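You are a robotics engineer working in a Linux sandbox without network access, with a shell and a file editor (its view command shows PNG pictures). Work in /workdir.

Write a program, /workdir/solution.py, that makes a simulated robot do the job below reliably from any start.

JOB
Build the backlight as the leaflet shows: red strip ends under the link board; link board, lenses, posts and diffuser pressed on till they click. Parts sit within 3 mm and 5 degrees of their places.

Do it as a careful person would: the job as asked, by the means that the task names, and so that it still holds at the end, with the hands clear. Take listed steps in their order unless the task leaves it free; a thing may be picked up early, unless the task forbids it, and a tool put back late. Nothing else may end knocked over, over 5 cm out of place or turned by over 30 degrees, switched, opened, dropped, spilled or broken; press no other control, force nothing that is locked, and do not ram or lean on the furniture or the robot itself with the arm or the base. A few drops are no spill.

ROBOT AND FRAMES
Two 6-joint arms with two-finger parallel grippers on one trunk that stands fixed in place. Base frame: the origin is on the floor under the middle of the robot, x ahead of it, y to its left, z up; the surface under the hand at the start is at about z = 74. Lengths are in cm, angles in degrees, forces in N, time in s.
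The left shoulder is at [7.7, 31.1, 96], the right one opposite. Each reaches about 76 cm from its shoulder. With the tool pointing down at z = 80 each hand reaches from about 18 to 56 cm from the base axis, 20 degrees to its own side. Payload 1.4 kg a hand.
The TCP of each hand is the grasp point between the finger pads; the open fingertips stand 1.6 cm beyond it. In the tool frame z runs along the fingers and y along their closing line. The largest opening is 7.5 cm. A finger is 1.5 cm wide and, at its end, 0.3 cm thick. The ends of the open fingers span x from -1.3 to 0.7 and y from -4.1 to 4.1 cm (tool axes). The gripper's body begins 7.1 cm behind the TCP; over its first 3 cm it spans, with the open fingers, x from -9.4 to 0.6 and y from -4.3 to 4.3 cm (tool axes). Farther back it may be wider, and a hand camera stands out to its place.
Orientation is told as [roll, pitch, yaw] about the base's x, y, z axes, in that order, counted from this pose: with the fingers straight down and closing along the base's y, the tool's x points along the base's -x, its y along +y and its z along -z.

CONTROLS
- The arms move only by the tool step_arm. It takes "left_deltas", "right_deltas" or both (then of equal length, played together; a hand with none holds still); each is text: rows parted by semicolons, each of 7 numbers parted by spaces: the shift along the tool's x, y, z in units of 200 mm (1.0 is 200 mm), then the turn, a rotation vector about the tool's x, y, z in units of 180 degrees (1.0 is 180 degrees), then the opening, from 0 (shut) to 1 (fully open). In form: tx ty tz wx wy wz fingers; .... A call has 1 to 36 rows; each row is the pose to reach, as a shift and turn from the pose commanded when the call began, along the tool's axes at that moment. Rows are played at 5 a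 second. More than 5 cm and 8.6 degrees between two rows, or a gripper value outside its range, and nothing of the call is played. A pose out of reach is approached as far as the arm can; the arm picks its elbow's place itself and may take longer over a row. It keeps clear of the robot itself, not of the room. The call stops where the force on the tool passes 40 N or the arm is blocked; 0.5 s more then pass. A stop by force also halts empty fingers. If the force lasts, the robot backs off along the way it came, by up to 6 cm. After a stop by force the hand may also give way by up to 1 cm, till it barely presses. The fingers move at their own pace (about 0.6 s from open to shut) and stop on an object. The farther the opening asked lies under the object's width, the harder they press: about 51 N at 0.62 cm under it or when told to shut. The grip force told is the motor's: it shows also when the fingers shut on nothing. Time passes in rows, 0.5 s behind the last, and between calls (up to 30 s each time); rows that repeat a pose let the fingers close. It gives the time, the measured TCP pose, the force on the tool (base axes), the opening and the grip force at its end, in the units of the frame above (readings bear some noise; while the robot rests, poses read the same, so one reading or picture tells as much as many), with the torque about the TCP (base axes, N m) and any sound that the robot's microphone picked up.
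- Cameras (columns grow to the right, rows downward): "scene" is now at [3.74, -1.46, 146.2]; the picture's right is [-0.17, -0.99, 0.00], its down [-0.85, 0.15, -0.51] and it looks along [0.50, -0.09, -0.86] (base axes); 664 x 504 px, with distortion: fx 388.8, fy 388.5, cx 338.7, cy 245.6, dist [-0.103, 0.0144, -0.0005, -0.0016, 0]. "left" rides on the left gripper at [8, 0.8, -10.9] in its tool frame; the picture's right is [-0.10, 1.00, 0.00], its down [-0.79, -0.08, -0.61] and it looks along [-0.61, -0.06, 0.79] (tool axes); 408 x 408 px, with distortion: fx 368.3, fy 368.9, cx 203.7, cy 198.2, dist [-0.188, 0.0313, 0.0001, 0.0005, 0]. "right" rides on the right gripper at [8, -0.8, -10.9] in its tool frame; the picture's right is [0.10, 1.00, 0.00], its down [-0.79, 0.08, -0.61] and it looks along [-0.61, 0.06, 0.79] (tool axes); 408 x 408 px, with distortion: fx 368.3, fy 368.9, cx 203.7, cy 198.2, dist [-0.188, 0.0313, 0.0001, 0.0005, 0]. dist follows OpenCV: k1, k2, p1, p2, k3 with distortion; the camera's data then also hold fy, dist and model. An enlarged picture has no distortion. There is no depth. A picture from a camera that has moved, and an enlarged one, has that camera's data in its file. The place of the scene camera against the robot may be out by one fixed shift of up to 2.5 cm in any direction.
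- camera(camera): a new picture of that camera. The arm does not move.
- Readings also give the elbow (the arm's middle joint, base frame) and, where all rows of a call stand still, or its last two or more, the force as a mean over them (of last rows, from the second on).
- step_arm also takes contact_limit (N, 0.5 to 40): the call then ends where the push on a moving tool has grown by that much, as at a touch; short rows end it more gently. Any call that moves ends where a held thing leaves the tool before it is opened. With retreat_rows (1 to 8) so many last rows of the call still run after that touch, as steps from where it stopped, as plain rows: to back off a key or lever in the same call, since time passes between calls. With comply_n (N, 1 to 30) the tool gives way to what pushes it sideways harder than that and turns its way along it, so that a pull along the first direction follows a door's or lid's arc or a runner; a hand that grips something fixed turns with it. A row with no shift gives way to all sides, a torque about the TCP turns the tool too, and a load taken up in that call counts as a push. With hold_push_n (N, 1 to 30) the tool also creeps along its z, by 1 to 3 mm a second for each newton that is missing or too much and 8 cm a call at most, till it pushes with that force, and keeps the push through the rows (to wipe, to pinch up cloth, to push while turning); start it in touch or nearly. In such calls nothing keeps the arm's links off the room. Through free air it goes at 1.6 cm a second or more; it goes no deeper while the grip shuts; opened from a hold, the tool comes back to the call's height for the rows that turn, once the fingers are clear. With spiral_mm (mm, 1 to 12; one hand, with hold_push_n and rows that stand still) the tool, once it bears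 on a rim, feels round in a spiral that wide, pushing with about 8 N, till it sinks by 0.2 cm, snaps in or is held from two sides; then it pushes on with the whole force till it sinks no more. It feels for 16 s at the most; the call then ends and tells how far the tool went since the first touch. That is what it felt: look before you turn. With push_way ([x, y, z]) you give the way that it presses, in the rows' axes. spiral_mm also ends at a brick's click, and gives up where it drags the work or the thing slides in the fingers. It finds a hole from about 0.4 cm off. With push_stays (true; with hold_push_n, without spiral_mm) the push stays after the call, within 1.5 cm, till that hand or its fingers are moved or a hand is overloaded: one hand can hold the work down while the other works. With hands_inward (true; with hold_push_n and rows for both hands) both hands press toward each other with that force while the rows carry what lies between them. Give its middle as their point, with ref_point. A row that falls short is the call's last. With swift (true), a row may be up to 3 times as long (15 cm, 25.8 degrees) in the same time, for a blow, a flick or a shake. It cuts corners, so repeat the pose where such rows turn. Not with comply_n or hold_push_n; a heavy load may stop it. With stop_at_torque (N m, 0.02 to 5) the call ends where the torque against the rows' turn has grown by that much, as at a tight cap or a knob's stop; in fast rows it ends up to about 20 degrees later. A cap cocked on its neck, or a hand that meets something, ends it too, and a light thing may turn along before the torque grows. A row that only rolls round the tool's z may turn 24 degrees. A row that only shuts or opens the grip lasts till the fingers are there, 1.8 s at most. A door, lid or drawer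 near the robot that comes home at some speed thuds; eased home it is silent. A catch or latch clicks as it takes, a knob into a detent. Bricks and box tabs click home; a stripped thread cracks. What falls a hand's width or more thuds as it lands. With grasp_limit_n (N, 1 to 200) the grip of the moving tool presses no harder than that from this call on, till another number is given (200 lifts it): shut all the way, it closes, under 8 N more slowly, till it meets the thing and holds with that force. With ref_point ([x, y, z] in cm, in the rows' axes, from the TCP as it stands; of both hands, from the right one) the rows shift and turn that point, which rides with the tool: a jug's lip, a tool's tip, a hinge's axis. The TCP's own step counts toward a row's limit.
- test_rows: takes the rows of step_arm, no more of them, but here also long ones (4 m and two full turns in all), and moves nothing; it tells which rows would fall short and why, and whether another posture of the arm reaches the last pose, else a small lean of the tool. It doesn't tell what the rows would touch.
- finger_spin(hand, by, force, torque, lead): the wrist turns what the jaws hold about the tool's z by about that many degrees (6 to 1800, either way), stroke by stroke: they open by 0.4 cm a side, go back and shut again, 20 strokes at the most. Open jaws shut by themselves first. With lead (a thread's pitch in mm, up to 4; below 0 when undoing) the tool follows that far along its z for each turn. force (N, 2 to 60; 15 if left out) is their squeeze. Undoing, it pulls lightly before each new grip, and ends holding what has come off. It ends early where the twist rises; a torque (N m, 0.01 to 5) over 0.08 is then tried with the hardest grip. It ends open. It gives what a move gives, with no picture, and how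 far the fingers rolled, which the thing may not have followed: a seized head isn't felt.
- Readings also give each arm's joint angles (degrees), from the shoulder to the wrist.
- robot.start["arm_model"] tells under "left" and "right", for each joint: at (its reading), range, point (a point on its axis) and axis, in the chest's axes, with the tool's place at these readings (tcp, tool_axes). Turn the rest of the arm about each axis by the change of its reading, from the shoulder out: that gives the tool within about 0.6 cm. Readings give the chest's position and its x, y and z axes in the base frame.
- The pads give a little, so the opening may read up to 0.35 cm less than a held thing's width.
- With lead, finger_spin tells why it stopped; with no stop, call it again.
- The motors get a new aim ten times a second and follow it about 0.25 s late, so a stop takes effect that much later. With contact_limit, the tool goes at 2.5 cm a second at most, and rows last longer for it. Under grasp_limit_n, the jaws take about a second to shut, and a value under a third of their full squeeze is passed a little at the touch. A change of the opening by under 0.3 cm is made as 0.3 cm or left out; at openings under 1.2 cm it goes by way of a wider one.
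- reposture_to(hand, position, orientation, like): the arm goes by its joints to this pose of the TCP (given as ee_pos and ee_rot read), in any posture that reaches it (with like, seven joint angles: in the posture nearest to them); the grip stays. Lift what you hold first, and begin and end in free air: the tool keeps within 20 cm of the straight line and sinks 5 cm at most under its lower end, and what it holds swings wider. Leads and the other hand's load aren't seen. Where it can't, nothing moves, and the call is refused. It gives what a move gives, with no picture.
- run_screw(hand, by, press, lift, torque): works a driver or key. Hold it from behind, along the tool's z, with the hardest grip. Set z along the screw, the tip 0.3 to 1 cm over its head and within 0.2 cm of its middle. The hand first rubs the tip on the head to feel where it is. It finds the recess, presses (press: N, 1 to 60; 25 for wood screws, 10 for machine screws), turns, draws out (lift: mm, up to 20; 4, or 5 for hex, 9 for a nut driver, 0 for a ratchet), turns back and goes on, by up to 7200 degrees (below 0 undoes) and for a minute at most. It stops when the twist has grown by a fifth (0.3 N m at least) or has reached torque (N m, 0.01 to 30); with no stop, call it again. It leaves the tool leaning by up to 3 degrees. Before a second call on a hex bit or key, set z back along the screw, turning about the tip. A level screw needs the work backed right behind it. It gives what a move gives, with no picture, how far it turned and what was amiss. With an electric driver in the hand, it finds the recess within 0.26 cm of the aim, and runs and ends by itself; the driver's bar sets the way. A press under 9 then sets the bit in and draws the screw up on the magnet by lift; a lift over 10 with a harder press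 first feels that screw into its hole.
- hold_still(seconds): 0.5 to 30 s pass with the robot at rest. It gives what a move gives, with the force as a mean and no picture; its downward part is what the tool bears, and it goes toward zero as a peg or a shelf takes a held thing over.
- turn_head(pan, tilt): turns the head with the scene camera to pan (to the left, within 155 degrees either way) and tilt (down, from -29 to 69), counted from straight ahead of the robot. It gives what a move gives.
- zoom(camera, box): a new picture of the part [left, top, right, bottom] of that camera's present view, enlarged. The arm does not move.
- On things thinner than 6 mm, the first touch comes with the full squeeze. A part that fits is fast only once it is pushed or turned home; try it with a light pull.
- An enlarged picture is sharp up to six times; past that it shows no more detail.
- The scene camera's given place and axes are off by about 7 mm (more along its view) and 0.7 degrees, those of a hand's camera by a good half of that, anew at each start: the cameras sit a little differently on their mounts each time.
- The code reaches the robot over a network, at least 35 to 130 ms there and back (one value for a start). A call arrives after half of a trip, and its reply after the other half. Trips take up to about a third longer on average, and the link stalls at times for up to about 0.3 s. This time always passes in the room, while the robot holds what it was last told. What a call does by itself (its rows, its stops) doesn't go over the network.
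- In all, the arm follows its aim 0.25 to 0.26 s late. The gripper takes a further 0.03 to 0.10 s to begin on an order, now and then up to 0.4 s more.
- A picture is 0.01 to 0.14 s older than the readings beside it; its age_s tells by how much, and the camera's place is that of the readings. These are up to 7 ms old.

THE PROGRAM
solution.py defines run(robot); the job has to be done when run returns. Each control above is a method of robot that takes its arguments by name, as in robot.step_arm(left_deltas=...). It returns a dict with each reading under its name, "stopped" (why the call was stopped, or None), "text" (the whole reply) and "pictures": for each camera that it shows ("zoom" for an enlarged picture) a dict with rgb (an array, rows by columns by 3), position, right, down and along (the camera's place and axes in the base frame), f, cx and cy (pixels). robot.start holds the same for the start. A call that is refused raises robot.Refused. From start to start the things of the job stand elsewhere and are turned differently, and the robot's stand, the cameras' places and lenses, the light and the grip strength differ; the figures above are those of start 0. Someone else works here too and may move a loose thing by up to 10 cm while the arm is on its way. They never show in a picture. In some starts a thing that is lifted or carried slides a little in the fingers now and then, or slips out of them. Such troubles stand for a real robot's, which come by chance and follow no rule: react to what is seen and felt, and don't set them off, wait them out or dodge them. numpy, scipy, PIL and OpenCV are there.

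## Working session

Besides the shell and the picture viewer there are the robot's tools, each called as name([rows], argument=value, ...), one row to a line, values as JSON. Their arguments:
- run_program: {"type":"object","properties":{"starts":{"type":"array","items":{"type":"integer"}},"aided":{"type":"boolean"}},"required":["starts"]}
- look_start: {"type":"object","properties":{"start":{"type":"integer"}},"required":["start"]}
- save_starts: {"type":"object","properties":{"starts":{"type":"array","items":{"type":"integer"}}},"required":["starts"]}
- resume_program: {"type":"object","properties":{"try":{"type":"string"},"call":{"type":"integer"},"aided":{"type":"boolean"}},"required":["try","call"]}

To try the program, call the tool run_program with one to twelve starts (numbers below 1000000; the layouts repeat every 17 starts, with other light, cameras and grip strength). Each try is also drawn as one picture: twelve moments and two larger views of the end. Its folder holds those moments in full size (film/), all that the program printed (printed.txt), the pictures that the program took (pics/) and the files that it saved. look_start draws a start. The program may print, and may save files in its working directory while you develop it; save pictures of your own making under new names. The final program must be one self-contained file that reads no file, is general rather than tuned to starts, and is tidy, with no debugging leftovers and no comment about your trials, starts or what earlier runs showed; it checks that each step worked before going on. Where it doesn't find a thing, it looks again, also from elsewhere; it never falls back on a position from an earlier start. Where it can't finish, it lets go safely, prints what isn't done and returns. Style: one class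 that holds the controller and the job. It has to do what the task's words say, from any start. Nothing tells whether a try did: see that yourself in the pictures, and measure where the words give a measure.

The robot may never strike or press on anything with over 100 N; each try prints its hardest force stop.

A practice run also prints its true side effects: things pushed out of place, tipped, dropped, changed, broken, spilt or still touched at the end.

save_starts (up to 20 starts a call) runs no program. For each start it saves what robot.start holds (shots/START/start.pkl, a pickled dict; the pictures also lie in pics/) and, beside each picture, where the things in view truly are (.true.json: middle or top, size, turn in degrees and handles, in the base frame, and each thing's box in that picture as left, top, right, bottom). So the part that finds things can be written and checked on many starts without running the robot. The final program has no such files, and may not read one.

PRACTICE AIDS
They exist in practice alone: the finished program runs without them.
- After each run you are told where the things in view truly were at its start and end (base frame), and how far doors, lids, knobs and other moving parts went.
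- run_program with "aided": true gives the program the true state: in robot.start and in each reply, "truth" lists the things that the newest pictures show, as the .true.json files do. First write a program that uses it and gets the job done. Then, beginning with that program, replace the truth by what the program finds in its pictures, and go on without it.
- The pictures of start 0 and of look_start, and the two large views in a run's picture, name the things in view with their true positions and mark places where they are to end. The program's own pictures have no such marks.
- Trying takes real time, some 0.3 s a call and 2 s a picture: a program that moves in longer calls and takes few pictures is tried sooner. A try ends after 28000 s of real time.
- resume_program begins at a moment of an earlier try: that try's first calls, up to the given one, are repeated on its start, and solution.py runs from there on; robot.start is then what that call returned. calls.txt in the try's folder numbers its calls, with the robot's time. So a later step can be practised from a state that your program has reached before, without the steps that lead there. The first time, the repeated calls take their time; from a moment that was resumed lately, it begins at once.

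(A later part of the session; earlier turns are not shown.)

```bash
cd /workdir; cat src/p4_find.py src/p5_plan.py
```

```text
    # ------------------------------------------------------------ finding things

    def loose(self, *kinds):
        return [thing for thing in self.things(*kinds) if thing.parent is None]

    def missing(self, kind):
        return COUNT[kind] - len(self.things(kind))

    def heights(self, *but):
        """A map of how high things stand on the table."""
        heights = self.ground.copy()
        for thing in self.things():
            if thing not in but and thing.parent not in self.arms.values():
                stamp(heights, SHAPES[thing.kind], self.where(thing))
        return heights

    def lens_of(self, picture):
        return self.where(picture.camera) @ picture.turned

    def spot(self, plan, pixels, height):
        """The points at a height that pixels of a plan show."""
        camera = self.lens_of(plan)
        rays = np.insert((pixels - plan.centre) / plan.focal, 2, 1, axis=-1) @ camera[:3, :3].T
        return camera[:3, 3] + rays * (height - camera[2, 3]) / rays[..., 2:]

    def table_spots(self, plan):
        return self.spot(plan, np.dstack(np.meshgrid(*map(np.arange, plan.size))), TABLE)

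    def covered(self, plan, things, swell=0.0, shapes=()):
        """The pixels of a plan that some things, or other shapes, cover."""
        mask, view = np.zeros(plan.size[::-1], np.uint8), inverse(self.lens_of(plan))
        for body, where in [*shapes, *((SHAPES[thing.kind], self.where(thing)) for thing in things)]:
            paint(mask, plan, body, view @ where, swell / plan.cell)
        return mask > 0

    def plan_of(self, pictures, camera, low, high, cell):
        plan = from_above(pictures, self.where(camera), low, high, cell)
        plan.camera = camera
        plan.seen &= ~self.covered(plan, (), 0.1, self.robot_shapes(camera))
        return plan

    def rests(self, plan, kind, pixel, anchor, axes, heights):
        """Guesses at a part, turned about like this, whose anchor point shows at a pixel: kind, pose and spread."""
        body, level = SHAPES[kind], TABLE + 0.5
        for _ in range(2):
            start = pose(self.spot(plan, pixel, level) - axes @ anchor, axes)
            level = carry(settle(body, start, heights), anchor)[2]
        poses = []
        for shift in 0.3 * np.array([0 * X, X, -X, Y, -Y]):
            where = settle(body, shifted(start, shift), heights)
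            where = shifted(where, self.spot(plan, pixel, carry(where, anchor)[2]) - carry(where, anchor))
            if all(abs(carry(where, body.corners) - carry(other, body.corners))[:, 2].max() > 0.15 for other in poses):
                poses.append(where)
        reach = np.maximum(abs((body.corners - body.middle) @ axes.T).max(axis=0), 0.9)
        for where in poses:
            flat = np.ptp(body.corners @ (where[2, :3] - axes[2])) < 0.15
            play = (0.03 if level < TABLE + 0.9 else 0.08) if flat else 0.3 if len(poses) > 1 else 0.08
            yield kind, where, np.array([0.3, 0.3, play, *np.degrees([*(0.6 * play / reach[1::-1]), 0.3 / reach.max()])])

    def posit(self, plan, guess):
        """Enters a guess among the things. The pan is never entered twice: it is moved, with all that sits in it."""
        kind, where, spread = guess
        thing = self.pan if kind == "pan" and self.pan else self.new_thing(kind, where, spread)
        self.reattach(thing, None, where, spread)
        self.tie(thing, plan.camera)
        return thing

    def adopt(self, plan, guesses, least, enough=0.9):
        """Matches guesses with a plan, and keeps the best if that much of its outline is found."""
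        best = None
        for guess in guesses:
            thing = self.posit(plan, guess)
            fit = self.compare(plan, thing)
            if thing is not self.pan:
                self.forget(thing)
            merit = fit.share - 0.004 * fit.surprise if fit and fit.count >= 24 else 0
            merit -= 0.14 * (guess[0] == "lens" and abs(guess[1][2, 2]) < 0.5)    # a lens seldom lies on its side
            self.log("guess", guess[0], guess[1][:3, 3], angle(guess[1][:3, 2], Z), merit)
            if merit > least:
                best, least = guess, merit
            if merit > enough:
                break
        if best is None:
            return None
        thing = self.posit(plan, best)
        self.observe(plan, thing, least=0)
        return thing

    def large_guesses(self, plan, kind, pixel, yaw):
        height = PATTERNS[kind][0]
        if kind in ("pan", "mat", "rack"):
            place = self.spot(plan, pixel, TABLE + height) - height * Z
            for turn in (yaw, yaw + 180) if kind == "pan" else (yaw,):
                yield kind, pose(place, spin(turn * Z)), np.array([0.6, 0.6, 0.02, 0.08, 0.08, 2])
            return
        heights = self.heights(*self.loose("lens", "post"))
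        for roll in (0, 90, -90, 180) if kind == "board" else (0,):
            yield from self.rests(plan, kind, pixel, height * Z, spin(yaw * Z) @ spin(roll * Y), heights)

    def find_large(self, plan, kind):
        """Looks for one more thing of a kind by its pattern of colours."""
        known = self.loose(kind) + [seat.thing for seat in self.seats if seat.thing]
        free = plan.seen & (table_top(plan)[1] if kind == "pan" else ~self.covered(plan, known, 0.2))
        masks = {name: mask & free for name, mask in colours(plan.rgb).items()}
        for score, pixel, yaw in pattern_peaks(masks, plan.cell, PATTERNS[kind][1], 4, 6):
            self.log("peak", kind, score)
            if score > 0.2:
                thing = self.adopt(plan, self.large_guesses(plan, kind, pixel, yaw), 0.6, 0.9 + (kind == "pan"))
                if thing:
                    return thing
        return None

    def small_guesses(self, plan, blot, heights):
        """Ways in which a lens or a post may lie at a pale blot, the likeliest first."""
        sizes, ways = np.linalg.eigh(np.cov(blot.T))
        yaw = heading(ways[:, 1] * (1, -1))
        posts = [("post", yaw, 90), ("post", yaw + 180, 90), ("post", 0, 0)]
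        lenses = [("lens", 0, 0), ("lens", 0, 180), ("lens", yaw + 90, 90), ("lens", yaw - 90, 90)]
        for kind, turn, tilt in lenses + posts if sizes[1] < 1.9 * sizes[0] else posts + lenses:
            if self.missing(kind) > -2:
                axes = spin(turn * Z) @ spin(tilt * Y)
                yield from self.rests(plan, kind, blot.mean(axis=0), SHAPES[kind].middle, axes, heights)

    def find_small(self, plan):
        """Looks for lenses and posts among the pale blots of a plan."""
        scale = 1 / plan.cell
        red, _, blue = cv2.split(cv2.GaussianBlur(plan.rgb, (0, 0), 0.08 * scale))
        free = plan.seen & ~self.covered(plan, self.things("diffuser", "strip", "board", "lens", "post"), 0.2)
        pale = red - cv2.morphologyEx(red, cv2.MORPH_OPEN, np.ones((int(2.6 * scale) | 1,) * 2, np.uint8)) > 45
        floor = self.covered(plan, (), 0, [(PAN_MOUTH, self.where(self.pan))]) & free
        if floor.any():
            pale[floor] = blue[floor] > 1.13 * np.percentile(blue[floor], 65)
        pale &= (red > 115) & colours(plan.rgb)["plain"] & free & ~height_at(self.beyond, self.table_spots(plan))
        pale = cv2.morphologyEx(pale.astype(np.uint8), cv2.MORPH_OPEN, disc(0.3 * scale))
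        pale = cv2.morphologyEx(pale, cv2.MORPH_CLOSE, disc(scale))
        heights = cv2.morphologyEx(self.heights(*self.things("lens", "post")), cv2.MORPH_OPEN, np.ones((5, 5), np.uint8))
        for _ in range(25):
            _, density, _, peak = cv2.minMaxLoc(cv2.GaussianBlur(pale.astype(np.float32), (0, 0), 0.5 * scale))
            if density < 0.55:
                break
            near = cv2.circle(np.zeros_like(pale), peak, int(2 * scale), 1, -1) & pale
            labels = cv2.connectedComponents(near)[1]
            blot = np.argwhere(labels == labels[peak[::-1]] if labels[peak[::-1]] else near)[:, ::-1]
            self.log("blot", density, len(blot) / scale ** 2)
            thing = self.adopt(plan, self.small_guesses(plan, blot, heights), 0.66) if len(blot) < 8 * scale ** 2 else None
            pale[self.covered(plan, [thing] if thing else (), 0.2)] = 0
            cv2.circle(pale, peak, int(0.9 * scale), 0, -1)

    def chart(self, plan):
        """Maps the bare table, what lies beyond it, and the tall things behind the parts."""
        blue, table = table_top(plan)
        other = plan.seen & ~blue & ~self.covered(plan, self.things(), 0.5, [(PAN_MOUTH, self.where(self.pan))])
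        other = cv2.morphologyEx(other.astype(np.uint8), cv2.MORPH_OPEN, disc(2.5 / plan.cell))
        other = cv2.morphologyEx(other, cv2.MORPH_CLOSE, np.ones((int(4 / plan.cell) | 1,) * 2, np.uint8)) > 0
        spots = self.table_spots(plan)
        tall = other & ((spots[..., 0] > 52) | (spots[..., 1] > 46))
        floor = cv2.dilate(np.uint8(colours(plan.rgb)["light"] & plan.seen & ~table), disc(1 / plan.cell)) > 0
        cells = np.dstack([*(MAP_CORNER[:, None, None] + CELL * np.indices(MAP_SIZE)), np.full(MAP_SIZE, TABLE)])
        pixels = np.clip(project(plan, carry(inverse(self.lens_of(plan)), cells)), 0, plan.size - 1).astype(int)
        self.bare, self.beyond, tall = (mask[pixels[..., 1], pixels[..., 0]]
                                        for mask in (table & ~other, tall | floor | (spots[..., 0] > FARTHEST), tall))
        self.ground = np.float32(TABLE + 20 * tall)

    def overview(self):
        """A plan of the whole table from the scene camera, with the hands out of the way."""
        self.park_both()
        tiles = [prepare(self.call("zoom", camera="scene", box=tile)["pictures"]["zoom"]) for tile in TILES]
        self.head = self.head or self.new_thing("camera", tiles[0].told, [1.2] * 3 + [0.5] * 3)
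        return self.plan_of(tiles, self.head, (14, -78), (84, 66), 0.1)

    def find_pan(self, plan):
        """Makes sure of the pan's place. Tells whether it is new."""
        if self.pan and self.observe(plan, self.pan, (0.05, 0.05, 0, 0, 0, 0.2), least=0.72) is not False:
            return False
        before = self.pan.local if self.pan else None
        pan = self.find_large(plan, "pan")
        if not pan and before is None:
            raise RuntimeError("the pan is not in view")
        if not pan:
            self.posit(plan, ("pan", before, (0.3, 0.3, 0.02, 0.08, 0.08, 1)))
        self.pan = pan or self.pan
        return before is None or norm(twist_to(self.pan.local, before)[:2]) > 0.3

    def survey(self):
        """Brings the list of things in line with what the scene camera shows. Tells whether the pan has moved."""
        plan = self.overview()
        moved = self.find_pan(plan)
        for thing in self.loose():
            if thing is not self.pan and self.observe(plan, thing, least=0.8) is False:
                self.forget(thing)
        for kind in ("mat", "rack", "diffuser", "strip", "board"):
            while self.missing(kind) and self.find_large(plan, kind):
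                pass
        if not self.holder():
            self.chart(plan)
        self.find_small(plan)
        self.up_to_date = True
        return moved

    def viewpoint(self, arm, target, turn):
        """The easiest tool pose, rolled by a turn, from which a hand's camera looks at a point."""
        tools, costs = [], []
        for lean, side, distance in itertools.product(range(-30, 41, 10), (-20, 0, 20), (23, 28, 34)):
            axes = spin(heading(target - shoulder(arm.hand)) * Z) @ spin(-lean * Y) @ spin(side * X) @ spin(turn * Z) @ DOWN
            tools.append(pose(target - axes @ (distance * SIGHT + arm.mount[:3, 3]), axes))
            costs.append(distance / 4 + (angle(axes @ SIGHT, -Z) / 25) ** 2)
        tools, points = np.array(tools), hand_points(FULL_OPENING)
        costs += self.effort(arm, tools)
        costs[hits_plate(shifted(tools, -2 * X), points) | (clearance(self.ground, tools, points) < 7)] = np.inf
        return tools[costs.argmin()] if np.isfinite(costs.min()) else None

    def rummage(self, arm, picture, target):
        """Looks for parts that are not on the list in a picture of a hand's camera."""
        plan = self.plan_of([picture], arm.camera, target[:2] - 16, target[:2] + 16, 0.07)
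        for kind in ("strip", "board"):
            if self.missing(kind):
                self.find_large(plan, kind)
        self.find_small(plan)

    def peer(self, target, turn, thing=None):
        """Looks at a spot with the nearer hand's camera; a thing that is said to lie there is found anew."""
        arm = self.arms["left" if target[1] > 0 else "right"]
        tool = self.viewpoint(arm, target, turn)
        if tool is not None:
            arm.opening = FULL_OPENING
            self.go(arm, tool)
            picture = self.snap(arm)
            if thing:
                self.forget(thing)
            self.take_in(picture)
            self.rummage(arm, picture, target)

    def search(self, kind):
        """Looks over the table with the hands' cameras for a part that the scene camera does not show."""
        spots = [self.where(self.pan)[:3, 3]]
        spots += [np.array([x, y, TABLE]) for x in (24, 42, 58) for y in (-45, -25, -5, 15, 35)]
        for target, turn in itertools.product(spots, (-70, 70)):
            if not self.loose(kind):
                self.peer(target, turn)

    def calibrate(self, arm):
        """Learns an arm's errors from views of its own fingers and of the pan. Tells whether the pan was seen."""
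        seen = 0
        for turn, opening in ((-60, 7.5), (60, 2), (0, 4.5)):
            tool = self.viewpoint(arm, self.where(self.pan)[:3, 3], turn)
            if tool is not None:
                arm.opening = opening
                self.go(arm, tool)
                picture = self.snap(arm)
                for finger in range(2):
                    body, where = self.fingers(arm)[finger]
                    self.observe(picture, arm, body=body, where=where)
                if self.observe(picture, self.pan):
                    seen += 1
                    self.take_in(picture, self.pan)
        return seen > 1

    def log(self, *words):
        pass

    # ------------------------------------------------------------ planning

    def holder(self):
        return next((arm for arm in self.arms.values() if arm.grasp), None)

    def effort(self, arm, tools):
        return strain(arm.hand, self.true_joints(arm, tools), tools)

    def visit_costs(self, arm, tools, heights=None, points=None):
        """The cost of coming down to each tool pose: infinite where the hand can't, or would meet something."""
        costs = self.effort(arm, tools)
        index = np.flatnonzero(np.isfinite(costs))
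        above = shifted(tools[index], APPROACH * Z)
        barred = hits_plate(tools[index], BODY_POINTS) | hits_plate(above, BODY_POINTS)
        barred |= joint_margin(self.true_joints(arm, above)) < 0.5
        if heights is not None:
            overlap = -clearance(heights, tools[index], points)
            costs[index] += 30 * np.maximum(overlap - 0.05, 0)
            barred |= overlap > 0.25
        costs[index[barred]] = np.inf
        for failed in self.setbacks:
            apart, alike = norm(tools[:, :3, 3] - failed[:3, 3]), (tools[:, :3, :3] * failed[:3, :3]).sum(axis=1)
            costs += 3 * (apart < 9) * (alike[:, 1] ** 2 > 0.9) + 3 * (apart < 2) * (alike[:, 2] > 0.98)
        return costs

    def picks(self, thing, where):
        """The grasps that the arms can reach on a part that lies like this."""
        heights = self.heights(thing)
        found, options = grasps(thing.kind, where, heights), []
        in_the_way = (abs(carry(inverse(self.where(self.pan)), where[:3, 3])[:2]) < (14, 9)).all()
        for arm in self.arms.values() if found else ():
            costs = self.visit_costs(arm, where @ np.array([grasp.hold for grasp in found])) - 20 * in_the_way
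            options += [Record(**vars(grasp), arm=arm, thing=thing, heights=heights, effort=grasp.cost + cost)
                        for grasp, cost in zip(found, costs) if np.isfinite(cost)]
        return options

    def seat_plan(self, grasp, seat):
        """The cost of taking a part to its seat with a grasp, and the best of the part's turns there."""
        ways = SYMMETRY[seat.kind]
        tools = self.where(self.pan) @ seat.local @ ways @ grasp.hold
        costs = 1.5 * self.visit_costs(grasp.arm, tools, grasp.heights, hand_points(grasp.width + 0.5, grasp.width))
        return costs.min(), ways[costs.argmin()]

    def free_places(self, seat, heights):
        """Places where a part may be left on its way to a seat, with a cost for each."""
        heights = np.where(self.bare, heights, TABLE + 20)
        edges = cv2.morphologyEx(heights, cv2.MORPH_GRADIENT, np.ones((3, 3), np.uint8)) > 0.2
        room = cv2.distanceTransform(np.uint8(~edges), cv2.DIST_L2, 3) * CELL
        spots = MAP_CORNER + 10 * CELL * np.argwhere(self.bare[::10, ::10])
        goal = carry(self.where(self.pan), seat.local[:3, 3])
        next_hand = min(SIDE, key=lambda hand: norm(shoulder(hand) - goal))
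        costs = ((norm(spots - shoulder(next_hand)[:2]) - 38) / 9) ** 2 + np.maximum(30 - spots[:, 0], 0)
        costs += 10 / np.clip(height_at(room, spots), 1, 6) if seat.kind in ROUND else 1
        best = np.argsort(costs)[:800]
        places = shifted(np.tile(turns(30), (len(best), 1, 1)), np.repeat(np.c_[spots[best], 0 * best], 12, axis=0))
        places[:, 2, 3] = beds(seat.kind, places, heights)
        safe = np.isfinite(places[:, 2, 3])
        return Record(poses=places[safe], costs=np.repeat(costs[best], 12)[safe])

    def rest_plans(self, grasp, places, limit=np.inf):
        """Ways to set a part down from a grasp, so that it stands better or lies nearer; the best first."""
        options = []
        for poise in poises(grasp.thing.kind, grasp.hold, grasp.width + 0.8)[:6]:
            if poise.cost > limit:
                break
            tools, rests = places.poses @ poise.tool, places.poses @ poise.rest
            best = np.argsort(places.costs + self.visit_costs(grasp.arm, tools))[:150]
            costs = self.visit_costs(grasp.arm, tools[best], grasp.heights, hand_points(grasp.width + 0.8))
            options += [Record(tool=tools[k], rest=rests[k], flips=poise.flips, cost=cost + poise.cost + places.costs[k])
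                        for k, cost in zip(best, costs) if np.isfinite(cost)]
        return sorted(options, key=lambda option: option.cost)

    def best_grasp(self, options, seat, by_stages=True):
        """The grasp that gets a part to a seat most easily, at once or by way of a resting place."""
        best, least, places = None, np.inf, {}
        options = sorted(options, key=lambda grasp: grasp.effort)
        for grasp in options:
            if grasp.effort < least:
                grasp.total = grasp.effort + self.seat_plan(grasp, seat)[0]
                best, least = (grasp, grasp.total) if grasp.total < least else (best, least)
        for grasp in options if by_stages else ():
            if grasp.effort + DETOUR < least:
                key = grasp.thing.number
                places[key] = places.get(key) or self.free_places(seat, grasp.heights)
                plans = self.rest_plans(grasp, places[key], least - grasp.effort - DETOUR)
                if plans and grasp.effort + DETOUR + plans[0].cost < least:
                    best, least = grasp, grasp.effort + DETOUR + plans[0].cost
                    grasp.total = least
        return best

    def best_rest(self, grasp, seat):
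        """The way to set a held part down from which it gets on best, or None."""
        tried = []
        for plan in self.rest_plans(grasp, self.free_places(seat, grasp.heights)):
            if all(norm(twist_to(plan.rest, other.rest) * (1, 1, 1, 0.1, 0.1, 0.06)) > 3.5 for other in tried):
                onward = self.best_grasp(self.picks(grasp.thing, plan.rest), seat, plan.flips > 0)
                plan.total = plan.cost + (onward.total if onward else 100)
                tried.append(plan)
            if len(tried) >= (4 if any(other.total < 100 for other in tried) else 10):
                break
        return min(tried, key=lambda plan: plan.total, default=None)

    def drag_plans(self, thing):
        """Ways to slide a part with the closed fingertips to where it can be pinched."""
        body, where, points = SHAPES[thing.kind], self.where(thing), hand_points(0)
        heights, all_heights, middle = self.heights(thing), self.heights(), carry(where, body.middle)
        for degrees in range(0, 360, 30):
            way = spin(degrees * Z) @ X
            path = np.array([shifted(where, way * length) for length in np.linspace(0.5, DRAG, 10)])
            if clearance(heights, path, body.points).min() < -0.15 or not height_at(self.bare, middle + DRAG * way):
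                continue
            onward = min((grasp.effort for grasp in self.picks(thing, path[-1])), default=np.inf)
            rear = min(((middle - carry(where, body.corners)) @ way).max(), 5)
            for arm in self.arms.values() if np.isfinite(onward) else ():
                tools, costs = [], []
                for lean, roll, back in itertools.product(range(-30, 67, 6), range(-90, 91, 45), (1.1, 0.5, 0.1, -0.3)):
                    axes = spin(heading(middle - shoulder(arm.hand)) * Z) @ spin(-lean * Y) @ spin(roll * Z) @ DOWN
                    tip = axes @ points[(points[:24] @ axes[2]).argmin()]
                    tools.append(pose(middle - (rear + back) * way - tip, axes))
                    costs.append(onward - 8 * back)
                tools = np.array(tools)
                tools[:, 2, 3] -= np.minimum(clearance(all_heights, tools, points), clearance(heights, tools, points) - 0.25)
                costs += self.visit_costs(arm, tools) + self.visit_costs(arm, shifted(tools, DRAG * way), heights, points)
                costs[clearance(all_heights, shifted(tools, way), points) > 0.1] = np.inf
                if np.isfinite(costs.min()):
                    yield Record(arm=arm, thing=thing, way=way, cost=costs.min(), hold=inverse(where) @ tools[costs.argmin()])
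```

```bash
cd /workdir; cat src/p6_handle.py src/p7_job.py
```

```text
    # ------------------------------------------------------------ handling

    def lift(self, arm, height=APPROACH):
        self.glide(arm, shifted(self.where(arm), height * Z))

    def come_over(self, arm, thing, hold):
        """Travels to a point over a loose part and makes sure that the part still lies there."""
        before = self.where(thing)
        self.go(arm, shifted(before @ hold, APPROACH * Z))
        picture, seen = self.look_at(arm, thing)
        if seen or self.observe(picture, thing, ASTRAY, least=0.75) is not False:
            return
        self.forget(thing)
        self.rummage(arm, picture, before[:3, 3])
        self.up_to_date &= self.missing(thing.kind) <= 0
        raise RuntimeError(f"the {thing.kind} does not lie as it did")

    def pick(self, grasp):
        arm, thing = grasp.arm, grasp.thing

        def goal(height=0.0):
            return shifted(self.where(thing) @ grasp.hold, height * Z)

        arm.opening = grasp.opening
        self.setbacks.append(goal())
        self.come_over(arm, thing, grasp.hold)
        if (clearance(self.heights(thing), goal(), hand_points(grasp.opening, grasp.width)) < -0.3
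                or joint_margin(self.true_joints(arm, goal())) < 0.3):
            raise RuntimeError(f"the {thing.kind} needs another grasp")
        for height in (1.5, 0.6):
            self.glide(arm, goal(height))
            self.look_at(arm, thing, goal()[:3, 3])
        for _ in range(4):
            miss = twist_to(goal(), self.where(arm))
            if miss[2] < -0.1:
                self.glide(arm, goal(), 0.5, free=False)
            elif norm(miss[:2]) > 0.2 and not grasp.thin:
                self.trim(arm, goal()[:3, 3], miss[:3], 0)
        self.log("at grasp", twist_to(goal(), self.where(arm)))
        if twist_to(goal(), self.where(arm))[2] < -0.6:
            raise RuntimeError(f"something keeps the fingers from the {thing.kind}")
        if grasp.thin:
            self.push(arm, 3)
        if thing.kind in ROUND:    # its size in a close view tells how far off it is
            self.look_at(arm, thing, carry(self.where(thing), SHAPES[thing.kind].middle), 55)
        offset = twist_to(inverse(self.where(arm)) @ goal(), np.eye(4))
        self.up_to_date, was_up_to_date = False, self.up_to_date
        width = self.grip(arm, 0)
        self.log("width", width, offset)
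        if not -0.36 < width - grasp.width < 0.15:
            raise RuntimeError(f"the fingers missed the {thing.kind}")
        # The pads centre the part and turn it square; in their own plane it stays as it lay.
        held = nudged(np.eye(4), offset * (1, 0, 1, 0, 1, 0)) @ inverse(grasp.hold)
        self.reattach(thing, arm, self.where(arm) @ held, [0.1, 0.05, 0.1, 1.5, 1.5, 1])
        arm.grasp, self.up_to_date = grasp, was_up_to_date
        self.lift(arm)
        self.check_hold(arm, self.snap(arm, None if SHAPES[thing.kind].radius > 6 else self.where(arm)[:3, 3]))
        self.setbacks.pop()

    def check_hold(self, arm, picture):
        """Sees how the held part sits in the fingers, for it may have slid."""
        grasp = arm.grasp
        if self.reply[arm.hand + "_width"] < grasp.width - 0.5:
            raise RuntimeError(f"the {grasp.thing.kind} has left the fingers")
        fits = [self.compare(picture, grasp.thing, doubt) for doubt in (CREPT, SLID)]
        fits = [fit for fit in fits if fit and fit.count >= 24 and fit.share > 0.5]
        if fits:
            self.absorb(max(fits, key=lambda fit: fit.share - 0.06 * (fit is not fits[0])))
        self.log("hold", [(round(fit.share, 2), fit.count, round(fit.surprise)) for fit in fits],
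                 twist_to(grasp.thing.local @ grasp.hold, np.eye(4)))
        grasp.hold = inverse(grasp.thing.local)
        return bool(fits)

    def let_go(self, arm, gap):
        self.grip(arm, self.reply[arm.hand + "_width"] + gap)
        arm.grasp = None

    def put_down(self, arm, plan):
        """Sets the held part down on the way to its seat."""
        thing, carried = arm.grasp.thing, plan.tool @ arm.grasp.thing.local

        def goal(height):
            return shifted(carried @ inverse(thing.local), height * Z)

        self.go(arm, goal(APPROACH))
        picture = self.snap(arm)
        self.check_hold(arm, picture)
        self.take_in(picture, thing)
        if angle(goal(0)[:3, 2], plan.tool[:3, 2]) > 5:
            raise RuntimeError(f"the {thing.kind} has turned in the fingers")
        self.glide(arm, goal(0.6))
        self.glide(arm, goal(0), 0.5, free=False)
        self.push(arm, 2.5, rows=2)
        self.push(arm, 0, rows=1)
        miss = twist_to(self.where(thing), carried)
        self.log("put", miss)
        self.let_go(arm, 0.9)
        self.reattach(thing, None, nudged(plan.rest, miss * (1, 1, 0, 0, 0, 1)), [0.2, 0.2, 0.03, 0.7, 0.7, 4])
        self.tie(thing, arm)
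        self.lift(arm)
        self.come_over(arm, thing, inverse(self.where(thing)) @ shifted(self.where(arm), -APPROACH * Z))

    def drag(self, plan):
        """Slides a part with the closed fingertips, resting lightly on it or just behind it."""
        arm, thing = plan.arm, plan.thing
        arm.opening = 0.0
        self.come_over(arm, thing, plan.hold)
        self.glide(arm, shifted(self.where(thing) @ plan.hold, Z))
        self.look_at(arm, thing, self.where(thing)[:3, 3])
        start = self.where(thing) @ plan.hold
        self.setbacks.append(start)
        self.forget(thing)
        self.up_to_date = False
        self.glide(arm, start, 0.5, free=False)
        self.push(arm, 2)
        load = self.loaded(arm, 2)
        path = [self.motor_joints(arm, shifted(start, length * plan.way)) + load for length in np.linspace(1, DRAG + 1, 6)]
        self.play(arm, self.rows_along(arm, path, 0.15))
        self.lift(arm)

    def press(self, arm, hardest):
        """Presses down, harder and harder, till something clicks. Tells whether it did."""
        before, force = self.clicks, 8.0
        while True:
            self.attempt(self.push, arm, force)
            felt = norm(self.reply[arm.hand + "_ft_force"])
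            self.log("push", force, self.reply[arm.hand + "_ft_force"], self.clicks - before)
            harder = min(force + 6, hardest, force * 38 / max(felt, 1))
            if self.clicks > before or harder < force + 1:
                break
            force = harder
        self.attempt(self.push, arm, 0.5, 2)
        return self.clicks > before

    def look_at_seat(self, arm, near):
        """Sees the held part and the pan in one picture, and makes sure that the pan has not been moved."""
        thing = arm.grasp.thing
        point = carry(self.where(arm), 1.5 * Z) if near and SHAPES[thing.kind].radius < 6 else None
        picture = self.snap(arm, point, 110)
        self.check_hold(arm, picture)
        fits = [self.compare(picture, node) for node in self.things() if self.pan in (node, node.parent)]
        fits = [fit for fit in fits if fit and fit.count >= 24]
        self.log("seat", [(fit.node.kind, round(fit.share, 2), fit.count, round(fit.surprise)) for fit in fits])
        if not near and fits and sum(fit.share * fit.count for fit in fits) < 0.5 * sum(fit.count for fit in fits):
            self.up_to_date = False
            raise RuntimeError("the pan is not where it was")
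        for fit in fits:
            self.observe(picture, fit.node, least=0.52)
        if thing.kind == "diffuser":
            self.observe(self.view_of_pan(), thing, least=0.55)

    def view_of_pan(self):
        """An enlarged picture of the pan from the scene camera."""
        lens = prepare(self.robot.start["pictures"]["scene"])
        pixel = project(lens, carry(inverse(self.where(self.head)), self.where(self.pan)[:3, 3] + 3 * Z))
        box_ = [*(pixel - (125, 95)).astype(int).tolist(), *(pixel + (125, 95)).astype(int).tolist()]
        picture = prepare(self.call("zoom", camera="scene", box=box_)["pictures"]["zoom"])
        picture.camera, picture.turned = self.head, np.eye(4)
        return picture

    def line_up(self, arm, entry):
        """Brings the held part, by looking and trimming, to where the shoulder will lower it into its place."""
        thing = arm.grasp.thing
        lever = 0 if thing.kind in ROUND else np.radians(0.7 * SHAPES[thing.kind].radius)
        for attempt in range(7):
            self.look_at_seat(arm, near=True)
            where = self.where(thing)
            height = where[2, 3] - entry()[2, 3]
            miss = twist_to(entry(), self.lowered(arm, where, height))
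            self.log("miss", height, miss)
            if not 0.22 < height < 0.9 or norm(miss[:2]) > 0.5 or norm(miss[3:5]) > (1 if lever > 0.1 else 3):
                if height < 0.9:
                    self.lift(arm, 1.2)
                self.glide(arm, self.lowered(arm, entry(), -HOVER) @ inverse(thing.local))
            elif norm(miss[:2]) + lever * abs(miss[5]) > 0.06 + 0.015 * attempt:
                self.trim(arm, where[:3, 3], miss[:3], miss[5] * (lever > 0))
            else:
                return
        raise RuntimeError(f"the {thing.kind} can't be lined up")

    def install(self, arm, seat, turn):
        """Takes the held part to its seat, presses it home and lets go."""
        thing = arm.grasp.thing

        def place(height=ENTRY[seat.kind]):
            return shifted(self.where(self.pan) @ seat.local @ turn, height * Z)

        self.setbacks.append(place(0) @ inverse(thing.local))
        self.go(arm, place(APPROACH) @ inverse(thing.local))
        self.look_at_seat(arm, near=False)
        tool = place(0) @ inverse(thing.local)
        if (clearance(self.heights(), tool, hand_points(arm.grasp.width)) < -0.3
                or joint_margin(self.true_joints(arm, tool)) < 0.3):
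            raise RuntimeError(f"the {thing.kind} has turned in the fingers")
        self.glide(arm, shifted(self.lowered(arm, place(), -HOVER), 0.9 * Z) @ inverse(thing.local))
        self.look_at_seat(arm, near=True)
        self.glide(arm, self.lowered(arm, place(), -HOVER) @ inverse(thing.local))
        self.line_up(arm, place)
        before = self.clicks
        self.lower(arm, self.where(thing)[:3, 3], twist_to(self.where(thing), place())[2] + 0.4)
        if seat.kind == "diffuser":
            self.glide(arm, place(-0.1) @ inverse(thing.local), 0.4, free=False)
        self.log("down", twist_to(self.where(thing), place(0)))
        self.look_at_seat(arm, near=True)
        self.log("seen down", twist_to(self.where(thing), place(0)))
        if self.clicks == before and norm(twist_to(self.where(thing), place(0))[:2]) > 0.3:
            raise RuntimeError(f"the {thing.kind} came down beside its place")
        if seat.kind in ("strip", "diffuser"):
            self.push(arm, PUSH[seat.kind])
            self.log("pushed", twist_to(self.where(thing), place(0)))
            if twist_to(self.where(thing), place(0))[2] > 0.28 + 0.3 * (seat.kind == "diffuser"):
                raise RuntimeError(f"the {thing.kind} does not go down")
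            self.push(arm, 0.5, rows=2)
        elif self.clicks == before and not self.press(arm, min(PUSH[seat.kind] + 2 * len(self.setbacks), 38)):
            raise RuntimeError(f"the {thing.kind} did not click")
        self.let_go(arm, 0.6)
        self.reattach(thing, self.pan, place(0), 0.02)
        self.loosen(self.pan, (0.03, 0.03, 0, 0, 0, 0.1))
        seat.thing = thing
        self.setbacks.pop()
        self.lift(arm)
        if seat.kind == "strip":
            self.check_seat(seat, self.snap(arm))

    def check_seat(self, seat, picture):
        """Measures how a part that does not click lies; one that is not down on its place counts as loose again."""
        thing = seat.thing
        home = thing.local
        self.take_in(picture, thing)
        seen = self.observe(picture, thing, (0.2, 0.2, 0.2, 2, 1, 1), least=0.55)
        ends = SHAPES[thing.kind].corners
        apart = norm(carry(thing.local, ends) - carry(home, ends)).max()
        self.log("check", seen, apart, twist_to(thing.local, home))
        if seen is False or apart > (0.3 if seat.kind == "strip" else 0.6):
            seat.thing, self.up_to_date = None, bool(seen) and self.up_to_date
            self.reattach(thing, None, self.where(thing), [0.1, 0.1, 0.1, 1, 1, 1])
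            raise RuntimeError(f"the {thing.kind} is not down on its place")
        self.reattach(thing, self.pan, self.where(self.pan) @ home, [0.04, 0.04, 0.03, 0.3, 0.1, 0.2])

    def press_on(self, spot):
        """Presses with closed fingertips on a spot, given in the pan's frame. Tells whether something clicked."""
        point, options = carry(self.where(self.pan), spot), []
        for arm, lean, roll in itertools.product(self.arms.values(), range(-10, 31, 5), range(-90, 91, 30)):
            axes = spin(heading(point - shoulder(arm.hand)) * Z) @ spin(-lean * Y) @ spin(roll * Z) @ DOWN
            tool = pose(point - FINGER_TIP * axes[:, 2], axes)
            options.append(Record(cost=self.visit_costs(arm, tool[None])[0] + abs(lean) / 10, arm=arm, tool=tool))
        best = min(options, key=lambda option: option.cost)
        if not np.isfinite(best.cost):
            return False
        best.arm.opening = 0.0
        self.go(best.arm, shifted(best.tool, 2 * Z))
        self.grip(best.arm, 0, rows=2)
        self.glide(best.arm, best.tool, 0.4, free=False)
        clicked = self.press(best.arm, 38)
        self.lift(best.arm, 3)
        return clicked

    # ------------------------------------------------------------ the job

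    def get_bearings(self):
        """Finds the things, and learns how arms and cameras truly stand."""
        self.call("turn_head", pan=0, tilt=58)
        self.survey()
        for _ in range(3):
            seen = [self.calibrate(arm) for arm in self.arms.values()]
            if not self.survey() and all(seen):
                break
            for arm in self.arms.values():
                self.loosen(arm, JOINT_ERROR_SPREAD.ravel())
                self.loosen(arm.parent, BASE_SPREAD)
        self.oriented = True

    def recover(self):
        """After a mishap: frees the hands from the work, and notes a part that has been lost."""
        for arm in self.arms.values():
            width = self.reply[arm.hand + "_width"]
            if arm.grasp and width < arm.grasp.width - 0.5:
                self.forget(arm.grasp.thing)
                arm.grasp, self.up_to_date = None, False
            if not arm.grasp and arm.opening < width + 0.3:
                self.grip(arm, width + 0.8)
            low = carry(self.where(arm), self.bulk(arm))[:, 2].min()
            if low < TABLE + 4.2:
                self.lift(arm, TABLE + 4.8 - low)

    def advance(self, seat):
        """Does the next thing that brings a part nearer to a seat."""
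        if not self.up_to_date:
            self.survey()
        arm = self.holder()
        if arm:
            grasp = arm.grasp
            grasp.heights = self.heights()
            cost, turn = self.seat_plan(grasp, seat)
            plan = self.best_rest(grasp, seat) if cost > DETOUR else None
            self.log("holding", cost, plan and (plan.cost, plan.total, plan.flips, plan.rest[:3, 3]))
            if plan and plan.total + DETOUR / 2 < cost:
                return self.put_down(arm, plan)
            if not np.isfinite(cost):
                raise RuntimeError(f"there is no place for the {seat.kind}")
            return self.install(arm, seat, turn)
        if not self.loose(seat.kind):
            self.survey()
            self.search(seat.kind)
        grasp = self.best_grasp([grasp for thing in self.loose(seat.kind) for grasp in self.picks(thing, self.where(thing))], seat)
        if grasp:
            self.log("pick", seat.kind, grasp.arm.hand, self.where(grasp.thing)[:3, 3], grasp.effort, grasp.total, grasp.width,
                     grasp.hold[:3, 3], angle((self.where(grasp.thing) @ grasp.hold)[:3, 2], -Z), grasp.thin)
            return self.pick(grasp)
        plans = [plan for thing in self.loose(seat.kind) for plan in self.drag_plans(thing)]
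        if plans:
            return self.drag(min(plans, key=lambda plan: plan.cost))
        for thing in self.loose(seat.kind)[:1]:
            self.peer(self.where(thing)[:3, 3], next(self.rolls), thing)
        raise RuntimeError(f"no {seat.kind} can be reached")

    def persist(self, what, done, step, *arguments):
        """Repeats a step, through some mishaps, till something is done."""
        self.setbacks, mishaps = [], 0
        for _ in range(30):
            if not self.attempt(step, *arguments):
                mishaps += 1
                self.attempt(self.recover)
            if done():
                return
            if mishaps > 9:
                break
        raise RuntimeError(f"gave up on {what}")

    def fill(self, seat):
        self.persist(f"a {seat.kind}", lambda: seat.thing, self.advance, seat)

    def inspect(self):
        """Makes sure that the parts put in so far are on their places, before the next one covers them."""
        self.survey()
        picture = self.view_of_pan()
        self.observe(picture, self.pan)
        self.log("inspect", [(seat.kind[0], *(lambda f: (round(f.share, 2), f.count, round(f.surprise)) if f else ())(self.compare(picture, seat.thing))) for seat in self.seats if seat.thing])

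    def close_cover(self):
        """Presses the diffuser home: in its middle, else along its frame."""
        self.park_both()
        self.check_seat(self.seats[-1], self.view_of_pan())
        self.closed = any(self.press_on(spot) for spot in COVER_SPOTS)
        if not self.closed:
            raise RuntimeError("the diffuser did not click")

    def assemble(self):
        self.persist("finding the things", lambda: self.oriented, self.get_bearings)
        for _ in range(len(self.seats) + 8):
            seat = next((seat for seat in self.seats if not seat.thing), None)
            if seat is None:
                self.attempt(self.close_cover) or self.recover()
            else:
                if seat.kind in ("board", "diffuser"):
                    self.attempt(self.inspect)
                self.fill(seat)
            if self.closed:
                return

    def unload(self):
        """Sets down a part that is still in a hand."""
        arm = self.holder()
        if arm:
            arm.grasp.heights = self.heights()
            seat = next(seat for seat in self.seats if seat.kind == arm.grasp.thing.kind)
            plans = self.rest_plans(arm.grasp, self.free_places(seat, arm.grasp.heights))
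            if plans:
                return self.put_down(arm, plans[0])
            lowest = self.bulk(arm)
            self.glide(arm, shifted(self.where(arm), -clearance(arm.grasp.heights, self.where(arm), lowest) * Z), free=False)
            self.let_go(arm, 1.5)
        return None

    def build(self):
        self.attempt(self.assemble)
        for step in (self.recover, self.unload, self.recover, self.park_both):
            self.attempt(step)
        undone = [seat.kind for seat in self.seats if not seat.thing] + ["the diffuser's click"] * (not self.closed)
        self.note("not done: " + ", ".join(undone) if undone else "the backlight is built")


def run(robot):
    Backlight(robot).build()
```

```bash
cd /workdir; ls dev; cat dev/devhead.py dev/devlib.py; nproc; free -g
```

```text
a1.py
a2.py
a3.py
a4.py
a5.py
a6.py
a7.py
a8.py
a9.py
b1.py
b2.py
b3.py
c1.py
c2.py
c3.py
cond.sh
d1.py
d2.py
d3.py
d4.py
d5.py
d6.py
d7.py
d8.py
d9.py
devhead.py
devlib.py
devlib_old.py
e1.py
e2.py
e3.py
e4.py
e5.py
e6.py
e7.py
ed.py
fitpar.py
h1.py
h2.py
h3.py
k0.py
kin0.py
land.py
lg.sh
lib0.py
lib1.py
m1.py
m2.py
m3.py
m4.py
mk.sh
mock.py
mockall.sh
models.py
mont.py
off.py
par.json
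pv.py
q1.py
q10.py
q2.py
q3.py
q4.py
q5.py
q6.py
q7.py
q8.py
q9.py
r1.py
r2.py
rp.py
story.py
t1.py
t2.py
t3.py
t4.py
t5.py
top.py
v0.py
x1.py
import os
os.environ.setdefault('OPENBLAS_NUM_THREADS','1')

import pickle,time,traceback,zlib
np.set_printoptions(precision=2,suppress=True,linewidth=200)
NAMES={'backlight pan':'pan','light strip':'strip','frosted lens':'lens','support post':'post','link board':'board','framed diffuser':'diffuser'}
class Tap:
    def __init__(s,robot):
        s._r=robot;s.start=robot.start;s.Refused=robot.Refused;s.n=0;s.f=open('log.pk','wb');s.truth=[];s.dump(('start',{},robot.start))
    def dump(s,e):
        name,k,r=e;r=dict(r);r['pictures']={c:{**p,'rgb':cv2.imencode('.png',np.ascontiguousarray(p['rgb']))[1]} for c,p in r.get('pictures',{}).items()}
        pickle.dump((name,k,r),s.f);s.f.flush()
    def __getattr__(s,name):
        def call(**k):
            r=getattr(s._r,name)(**k);s.n+=1;s.dump((name,k,r))
            if r.get('pictures'):
                T=r.get('truth',[]);s.truth=T['things'] if isinstance(T,dict) else T
            return r
        return call
LOG=open('dev.txt','w',buffering=1) if not os.environ.get('OFFLINE') else None
def say(*a): print(*a,file=LOG)
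def true_pose(t):
    k=NAMES[t['name']];return pose(t['centre'],spin((t['yaw']+(180 if k=='post' and t['tilt']>45 else 0))*Z)@spin((90 if t['tilt']>60 else 0)*Y))@pose((0,0,-t['size'][2]/2))
def fmt(x):
    if isinstance(x,(float,np.floating)): return '%.2f'%x
    if isinstance(x,(tuple,list)): return '('+' '.join(fmt(y) for y in x)+')'
    if isinstance(x,np.ndarray): return '['+' '.join('%.2f'%y for y in x.ravel())+']'
    return str(x)
class TimeUp(Exception): pass
class Dev(Backlight):
    limit=1600;stop_after=None
    def log(s,*a):
        if a[0] not in('guess','blot','peak') or s.robot.n>12: say(s.robot.n,'%.0f'%s.reply['time_s'],*map(fmt,a))
    def note(s,t): s.log('NOTE',str(t))
    def call(s,c,**k):
        if s.reply['time_s']>s.limit: raise TimeUp()
        r=Backlight.call(s,c,**k)
        if r.get('heard'): s.log('HEARD',r['heard'])
        return r
    def tru(s,thing):
        """true and estimated middle, in the pan's frame"""
        T=[t for t in s.robot.truth if NAMES.get(t['name'])==thing.kind];P=[t for t in s.robot.truth if 'pan' in t['name']]
        if P: s.tp=true_pose(P[0])
        if not T or not hasattr(s,'tp') or not s.pan: return ''
        c=SHAPES[thing.kind].corners;m=carry(s.tp@inverse(s.where(s.pan))@s.where(thing),(c.min(0)+c.max(0))/2)
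        t=min(T,key=lambda t:norm(m-t['centre']))
        return 'err %s tilt %.0f/%d'%(fmt(m-t['centre']),angle(s.where(thing)[:3,2],Z),t['tilt'])
    def check_hold(s,arm,pic):
        r=Backlight.check_hold(s,arm,pic);s.log('  true',s.tru(arm.grasp.thing));return r
    def survey(s):
        r=Backlight.survey(s);s.log('SURVEY moved',r,{k:s.missing(k) for k in COUNT if s.missing(k)});return r
    def observe(s,picture,node,doubt=0,least=0.62,**finger):
        s.last=None;r=Backlight.observe(s,picture,node,doubt,least,**finger);f=s.last
        if r is False or (r and f.surprise>12 and least>0): s.log('   obs',r,node.kind,node.number,s.where(node)[:3,3],f.share,f.count,'s%.0f'%f.surprise)
        return r
    def compare(s,*a,**k): s.last=Backlight.compare(s,*a,**k);return s.last
    def grip(s,arm,o,rows=4):
        if o==0 and getattr(s,'target',None) is not None and s.target in s.nodes: s.log('  target',s.tru(s.target))
        return Backlight.grip(s,arm,o,rows)
    def pick(s,g): s.target=g.thing;Backlight.pick(s,g);s.target=None
    def drag(s,p): s.log('DRAG',p.thing.kind,p.arm.hand,s.where(p.thing)[:3,3],p.way,p.cost);Backlight.drag(s,p)
    def press_on(s,spot): s.log('PRESS',spot);r=Backlight.press_on(s,spot);s.view_of_pan();s.log('  true',[(t['centre'],t['tilt']) for t in s.robot.truth if t['name'] in('framed diffuser','backlight pan')]);return r
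    def fill(s,seat):
        s.log('==== SEAT',sum(x.thing is not None for x in s.seats),seat.kind);Backlight.fill(s,seat)
def run(robot):
    d=Dev(Tap(robot))
    try: d.build()
    except TimeUp: d.log('TIME UP')
    except Exception: say(traceback.format_exc());print(traceback.format_exc()[-300:])
    print('filled',sum(x.thing is not None for x in d.seats),'t',d.reply['time_s'])
2
               total        used        free      shared  buff/cache   available
Mem:               3           0           3           0           0           3
Swap:              0           0           0
```

```bash
cd /workdir/dev; cat story.py lg.sh land.py; cat q4.py; cat rp.py; ls ../runs/ | tail; ls ../runs/*015*/ | head -20
```

```text
import sys,re,glob
for a in sys.argv[1:]:
    r,ss=a.split(':')
    for s in ss.split(','):
        o=[]
        for l in open(glob.glob('/workdir/runs/%03d_start%s/dev.txt'%(int(r),s))[0]):
            w=l.split()
            if len(w)<3 or not w[0].isdigit(): o.append('!'+l.strip()[:80]);continue
            n,t,k=w[:3]
            if k=='====': o.append('\n %s%s@%s/%ss'%(w[5][0].upper(),w[4],n,t))
            elif k=='pick': o.append('%s'%w[4][0].upper())
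            elif k=='put': o.append('v')
            elif k=='NOTE': o.append('<%s:%s>'%(n,' '.join(w[3:]).replace('the ','')[:38]))
            elif k=='DRAG': o.append('DRAG%s'%n)
            elif k=='SURVEY': o.append('sv'+('M' if w[4]=='True' else '')+''.join(w[5:]).replace('{}','').replace("'",''))
            elif k=='HEARD': o.append('*' if w[3]=='snap' else '(%s %s)'%(n,' '.join(w[3:])))
            elif k=='push': o.append('p'+w[3])
            elif k in('PRESS','TIME'): o.append(k)
        x=' '.join(o);x=re.sub(r'p(\d+) (?=p\d|\* p\d)','',x);x=re.sub(r'\n (\S+) (\S) \* (p\d+) (?=\n)',r' \1\2\3',x)
        print('==',s,x)
#!/bin/bash
# lg.sh run start from to [exclude regex]
awk -v a=$3 -v b=$4 '$1>=a && $1<=b' /workdir/runs/$(printf %03d $1)_start$2/dev.txt | grep -v -E "${5:-zzzz}" | sed -E 's/ +/ /g; s/([^0-9])0\.([0-9])/\1.\2/g' | cut -c1-${6:-150}
import sys,re,glob,numpy as np
V=lambda l:np.array([float(x) for x in l[l.index('[')+1:l.index(']')].split()])
f=lambda v:' '.join('%5.2f'%x for x in v)
for a in sys.argv[1:]:
    r,ss=a.split(':')
    for s in ss.split(','):
        L=open(glob.glob('/workdir/runs/%03d_start%s/dev.txt'%(int(r),s))[0]).read().split('\n');nm=0
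        for i,l in enumerate(L):
            w=l.split()
            if len(w)<3: continue
            if w[2]=='====': kind=w[5]
            if w[2]=='pick': hand=w[4][0]
            if w[2]=='miss': m=V(l);nm+=1
            if w[2]=='down': dn=V(l)
            if w[2]=='true' and 'err' in l: tr=V(l)
            if w[2]=='seen':
                nx=[x.split()[2:4] for x in L[i+1:i+8] if len(x.split())>3]
                res='beside' if nx[0][0]=='NOTE' else ' '.join(x[1] for x in nx if x[0]=='push')
                print(s,w[0],kind[0],hand,nm,'hover',f(-m[:3]),'| down',f(dn[:3]),'| seen',f(V(l)[:5]),'|',res);nm=0
from rp import *
import sys
for s in sys.argv[2].split(','):
    M=module(int(sys.argv[1]),s);globals().update({k:v for k,v in vars(M).items() if not k.startswith('__')})
    out=[]
    class D(M.Dev):
        def log(s,*a):
            if a[0]=='down': s.rec('down')
            if a[0]=='seen down': s.rec('seen')
        def line_up(s,arm,place):
            M.Dev.line_up(s,arm,place);s.pl=place;s.rec('hover')
        def rec(s,tag):
            arm=s.holder();th=arm.grasp.thing
            T=[t for t in s.robot.truth if NAMES.get(t['name'])==th.kind];P=[t for t in s.robot.truth if 'pan' in t['name']]
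            if P: s.tp=true_pose(P[0])
            if tag=='down' or not T: return
            c=SHAPES[th.kind].corners;B=s.tp@inverse(s.where(s.pan));m=carry(B@s.where(th),(c.min(0)+c.max(0))/2)
            t=min(T,key=lambda t:norm(m-t['centre']));e=m-t['centre'];cam=B@s.where(arm.camera);los=unit(m-cam[:3,3]);right=cam[:3,0];down=np.cross(los,right)
            goal=carry(B@s.pl(0),(c.min(0)+c.max(0))/2);d=np.array(t['centre'])-goal;out_=unit(los*(1,1,0))
            rows=s.sensitivity(th,m)-s.sensitivity(s.pan,m);C=rows@s.covariance@rows.T
            print(s_,s.robot.n,th.kind,arm.hand[0],tag,'lean %2.0f los %2.0f'%(angle(s.where(arm)[:3,2],-Z),angle(los,-Z)),'err los %.2f (sd %.2f) r %.2f d %.2f'%(e@los,np.sqrt(los@C[:3,:3]@los),e@right,e@down),'| true off out %.2f side %.2f z %.2f tilt %d'%(d@out_,d@np.cross(Z,out_),d[2],t['tilt']))
    s_=s;play(M,D)
"""replay of a recorded run with the code it was run with (or with the present src: cur=True)"""
import os,sys,glob,pickle
os.environ['OFFLINE']='1';os.environ['OPENBLAS_NUM_THREADS']='1'
import numpy as np,cv2
from mont import mont
class End(Exception): pass
class Player:
    Refused=KeyError
    def __init__(s,path,upto=10**9): s.f=open(path+'/log.pk','rb');s.n=0;s.truth=[];s.upto=upto;s.start=s.next()[2];s.off=0
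    def next(s):
        try: name,k,r=pickle.load(s.f)
        except EOFError: raise End()
        for p in r['pictures'].values(): p['rgb']=cv2.imdecode(p['rgb'],1)
        return name,k,r
    def __getattr__(s,name):
        def call(**k):
            if s.n>=s.upto: raise End()
            n,kk,r=s.next();s.n+=1
            if n!=name: print('DIVERGED at',s.n,n,name);raise End()
            if r.get('pictures'):
                T=r.get('truth',[]);s.truth=T['things'] if isinstance(T,dict) else T
            return r
        return call
def module(run,s,cur=False):
    path=glob.glob('/workdir/runs/%03d_start%s'%(run,s))[0]
    src='import os\n'+''.join(open(f).read() for f in sorted(glob.glob('/workdir/src/p[0-9]*.py'))+['/workdir/dev/devlib.py']) if cur else open(path+'/solution.py').read()
    import types;M=types.ModuleType('M');f='/tmp/rp_%d.py'%os.getpid();open(f,'w').write(src);exec(compile(src,f,'exec'),M.__dict__);M.path=path;M.say=lambda *a:None
    return M
def play(M,cls,upto=10**9):
    d=cls(Player(M.path,upto))
    try: d.build()
    except (End,M.TimeUp): pass
    except ValueError as e: print('ValueError',e)
    return d
014_start5
014_start9
015_start17
015_start18
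015_start20
015_start22
015_start26
015_start27
015_start30
015_start33
../runs/015_start17/:
calls.txt
dev.txt
film
film.png
log.pk
pics
printed.txt
solution.py

../runs/015_start18/:
calls.txt
dev.txt
film
film.png
log.pk
pics
printed.txt
solution.py
```

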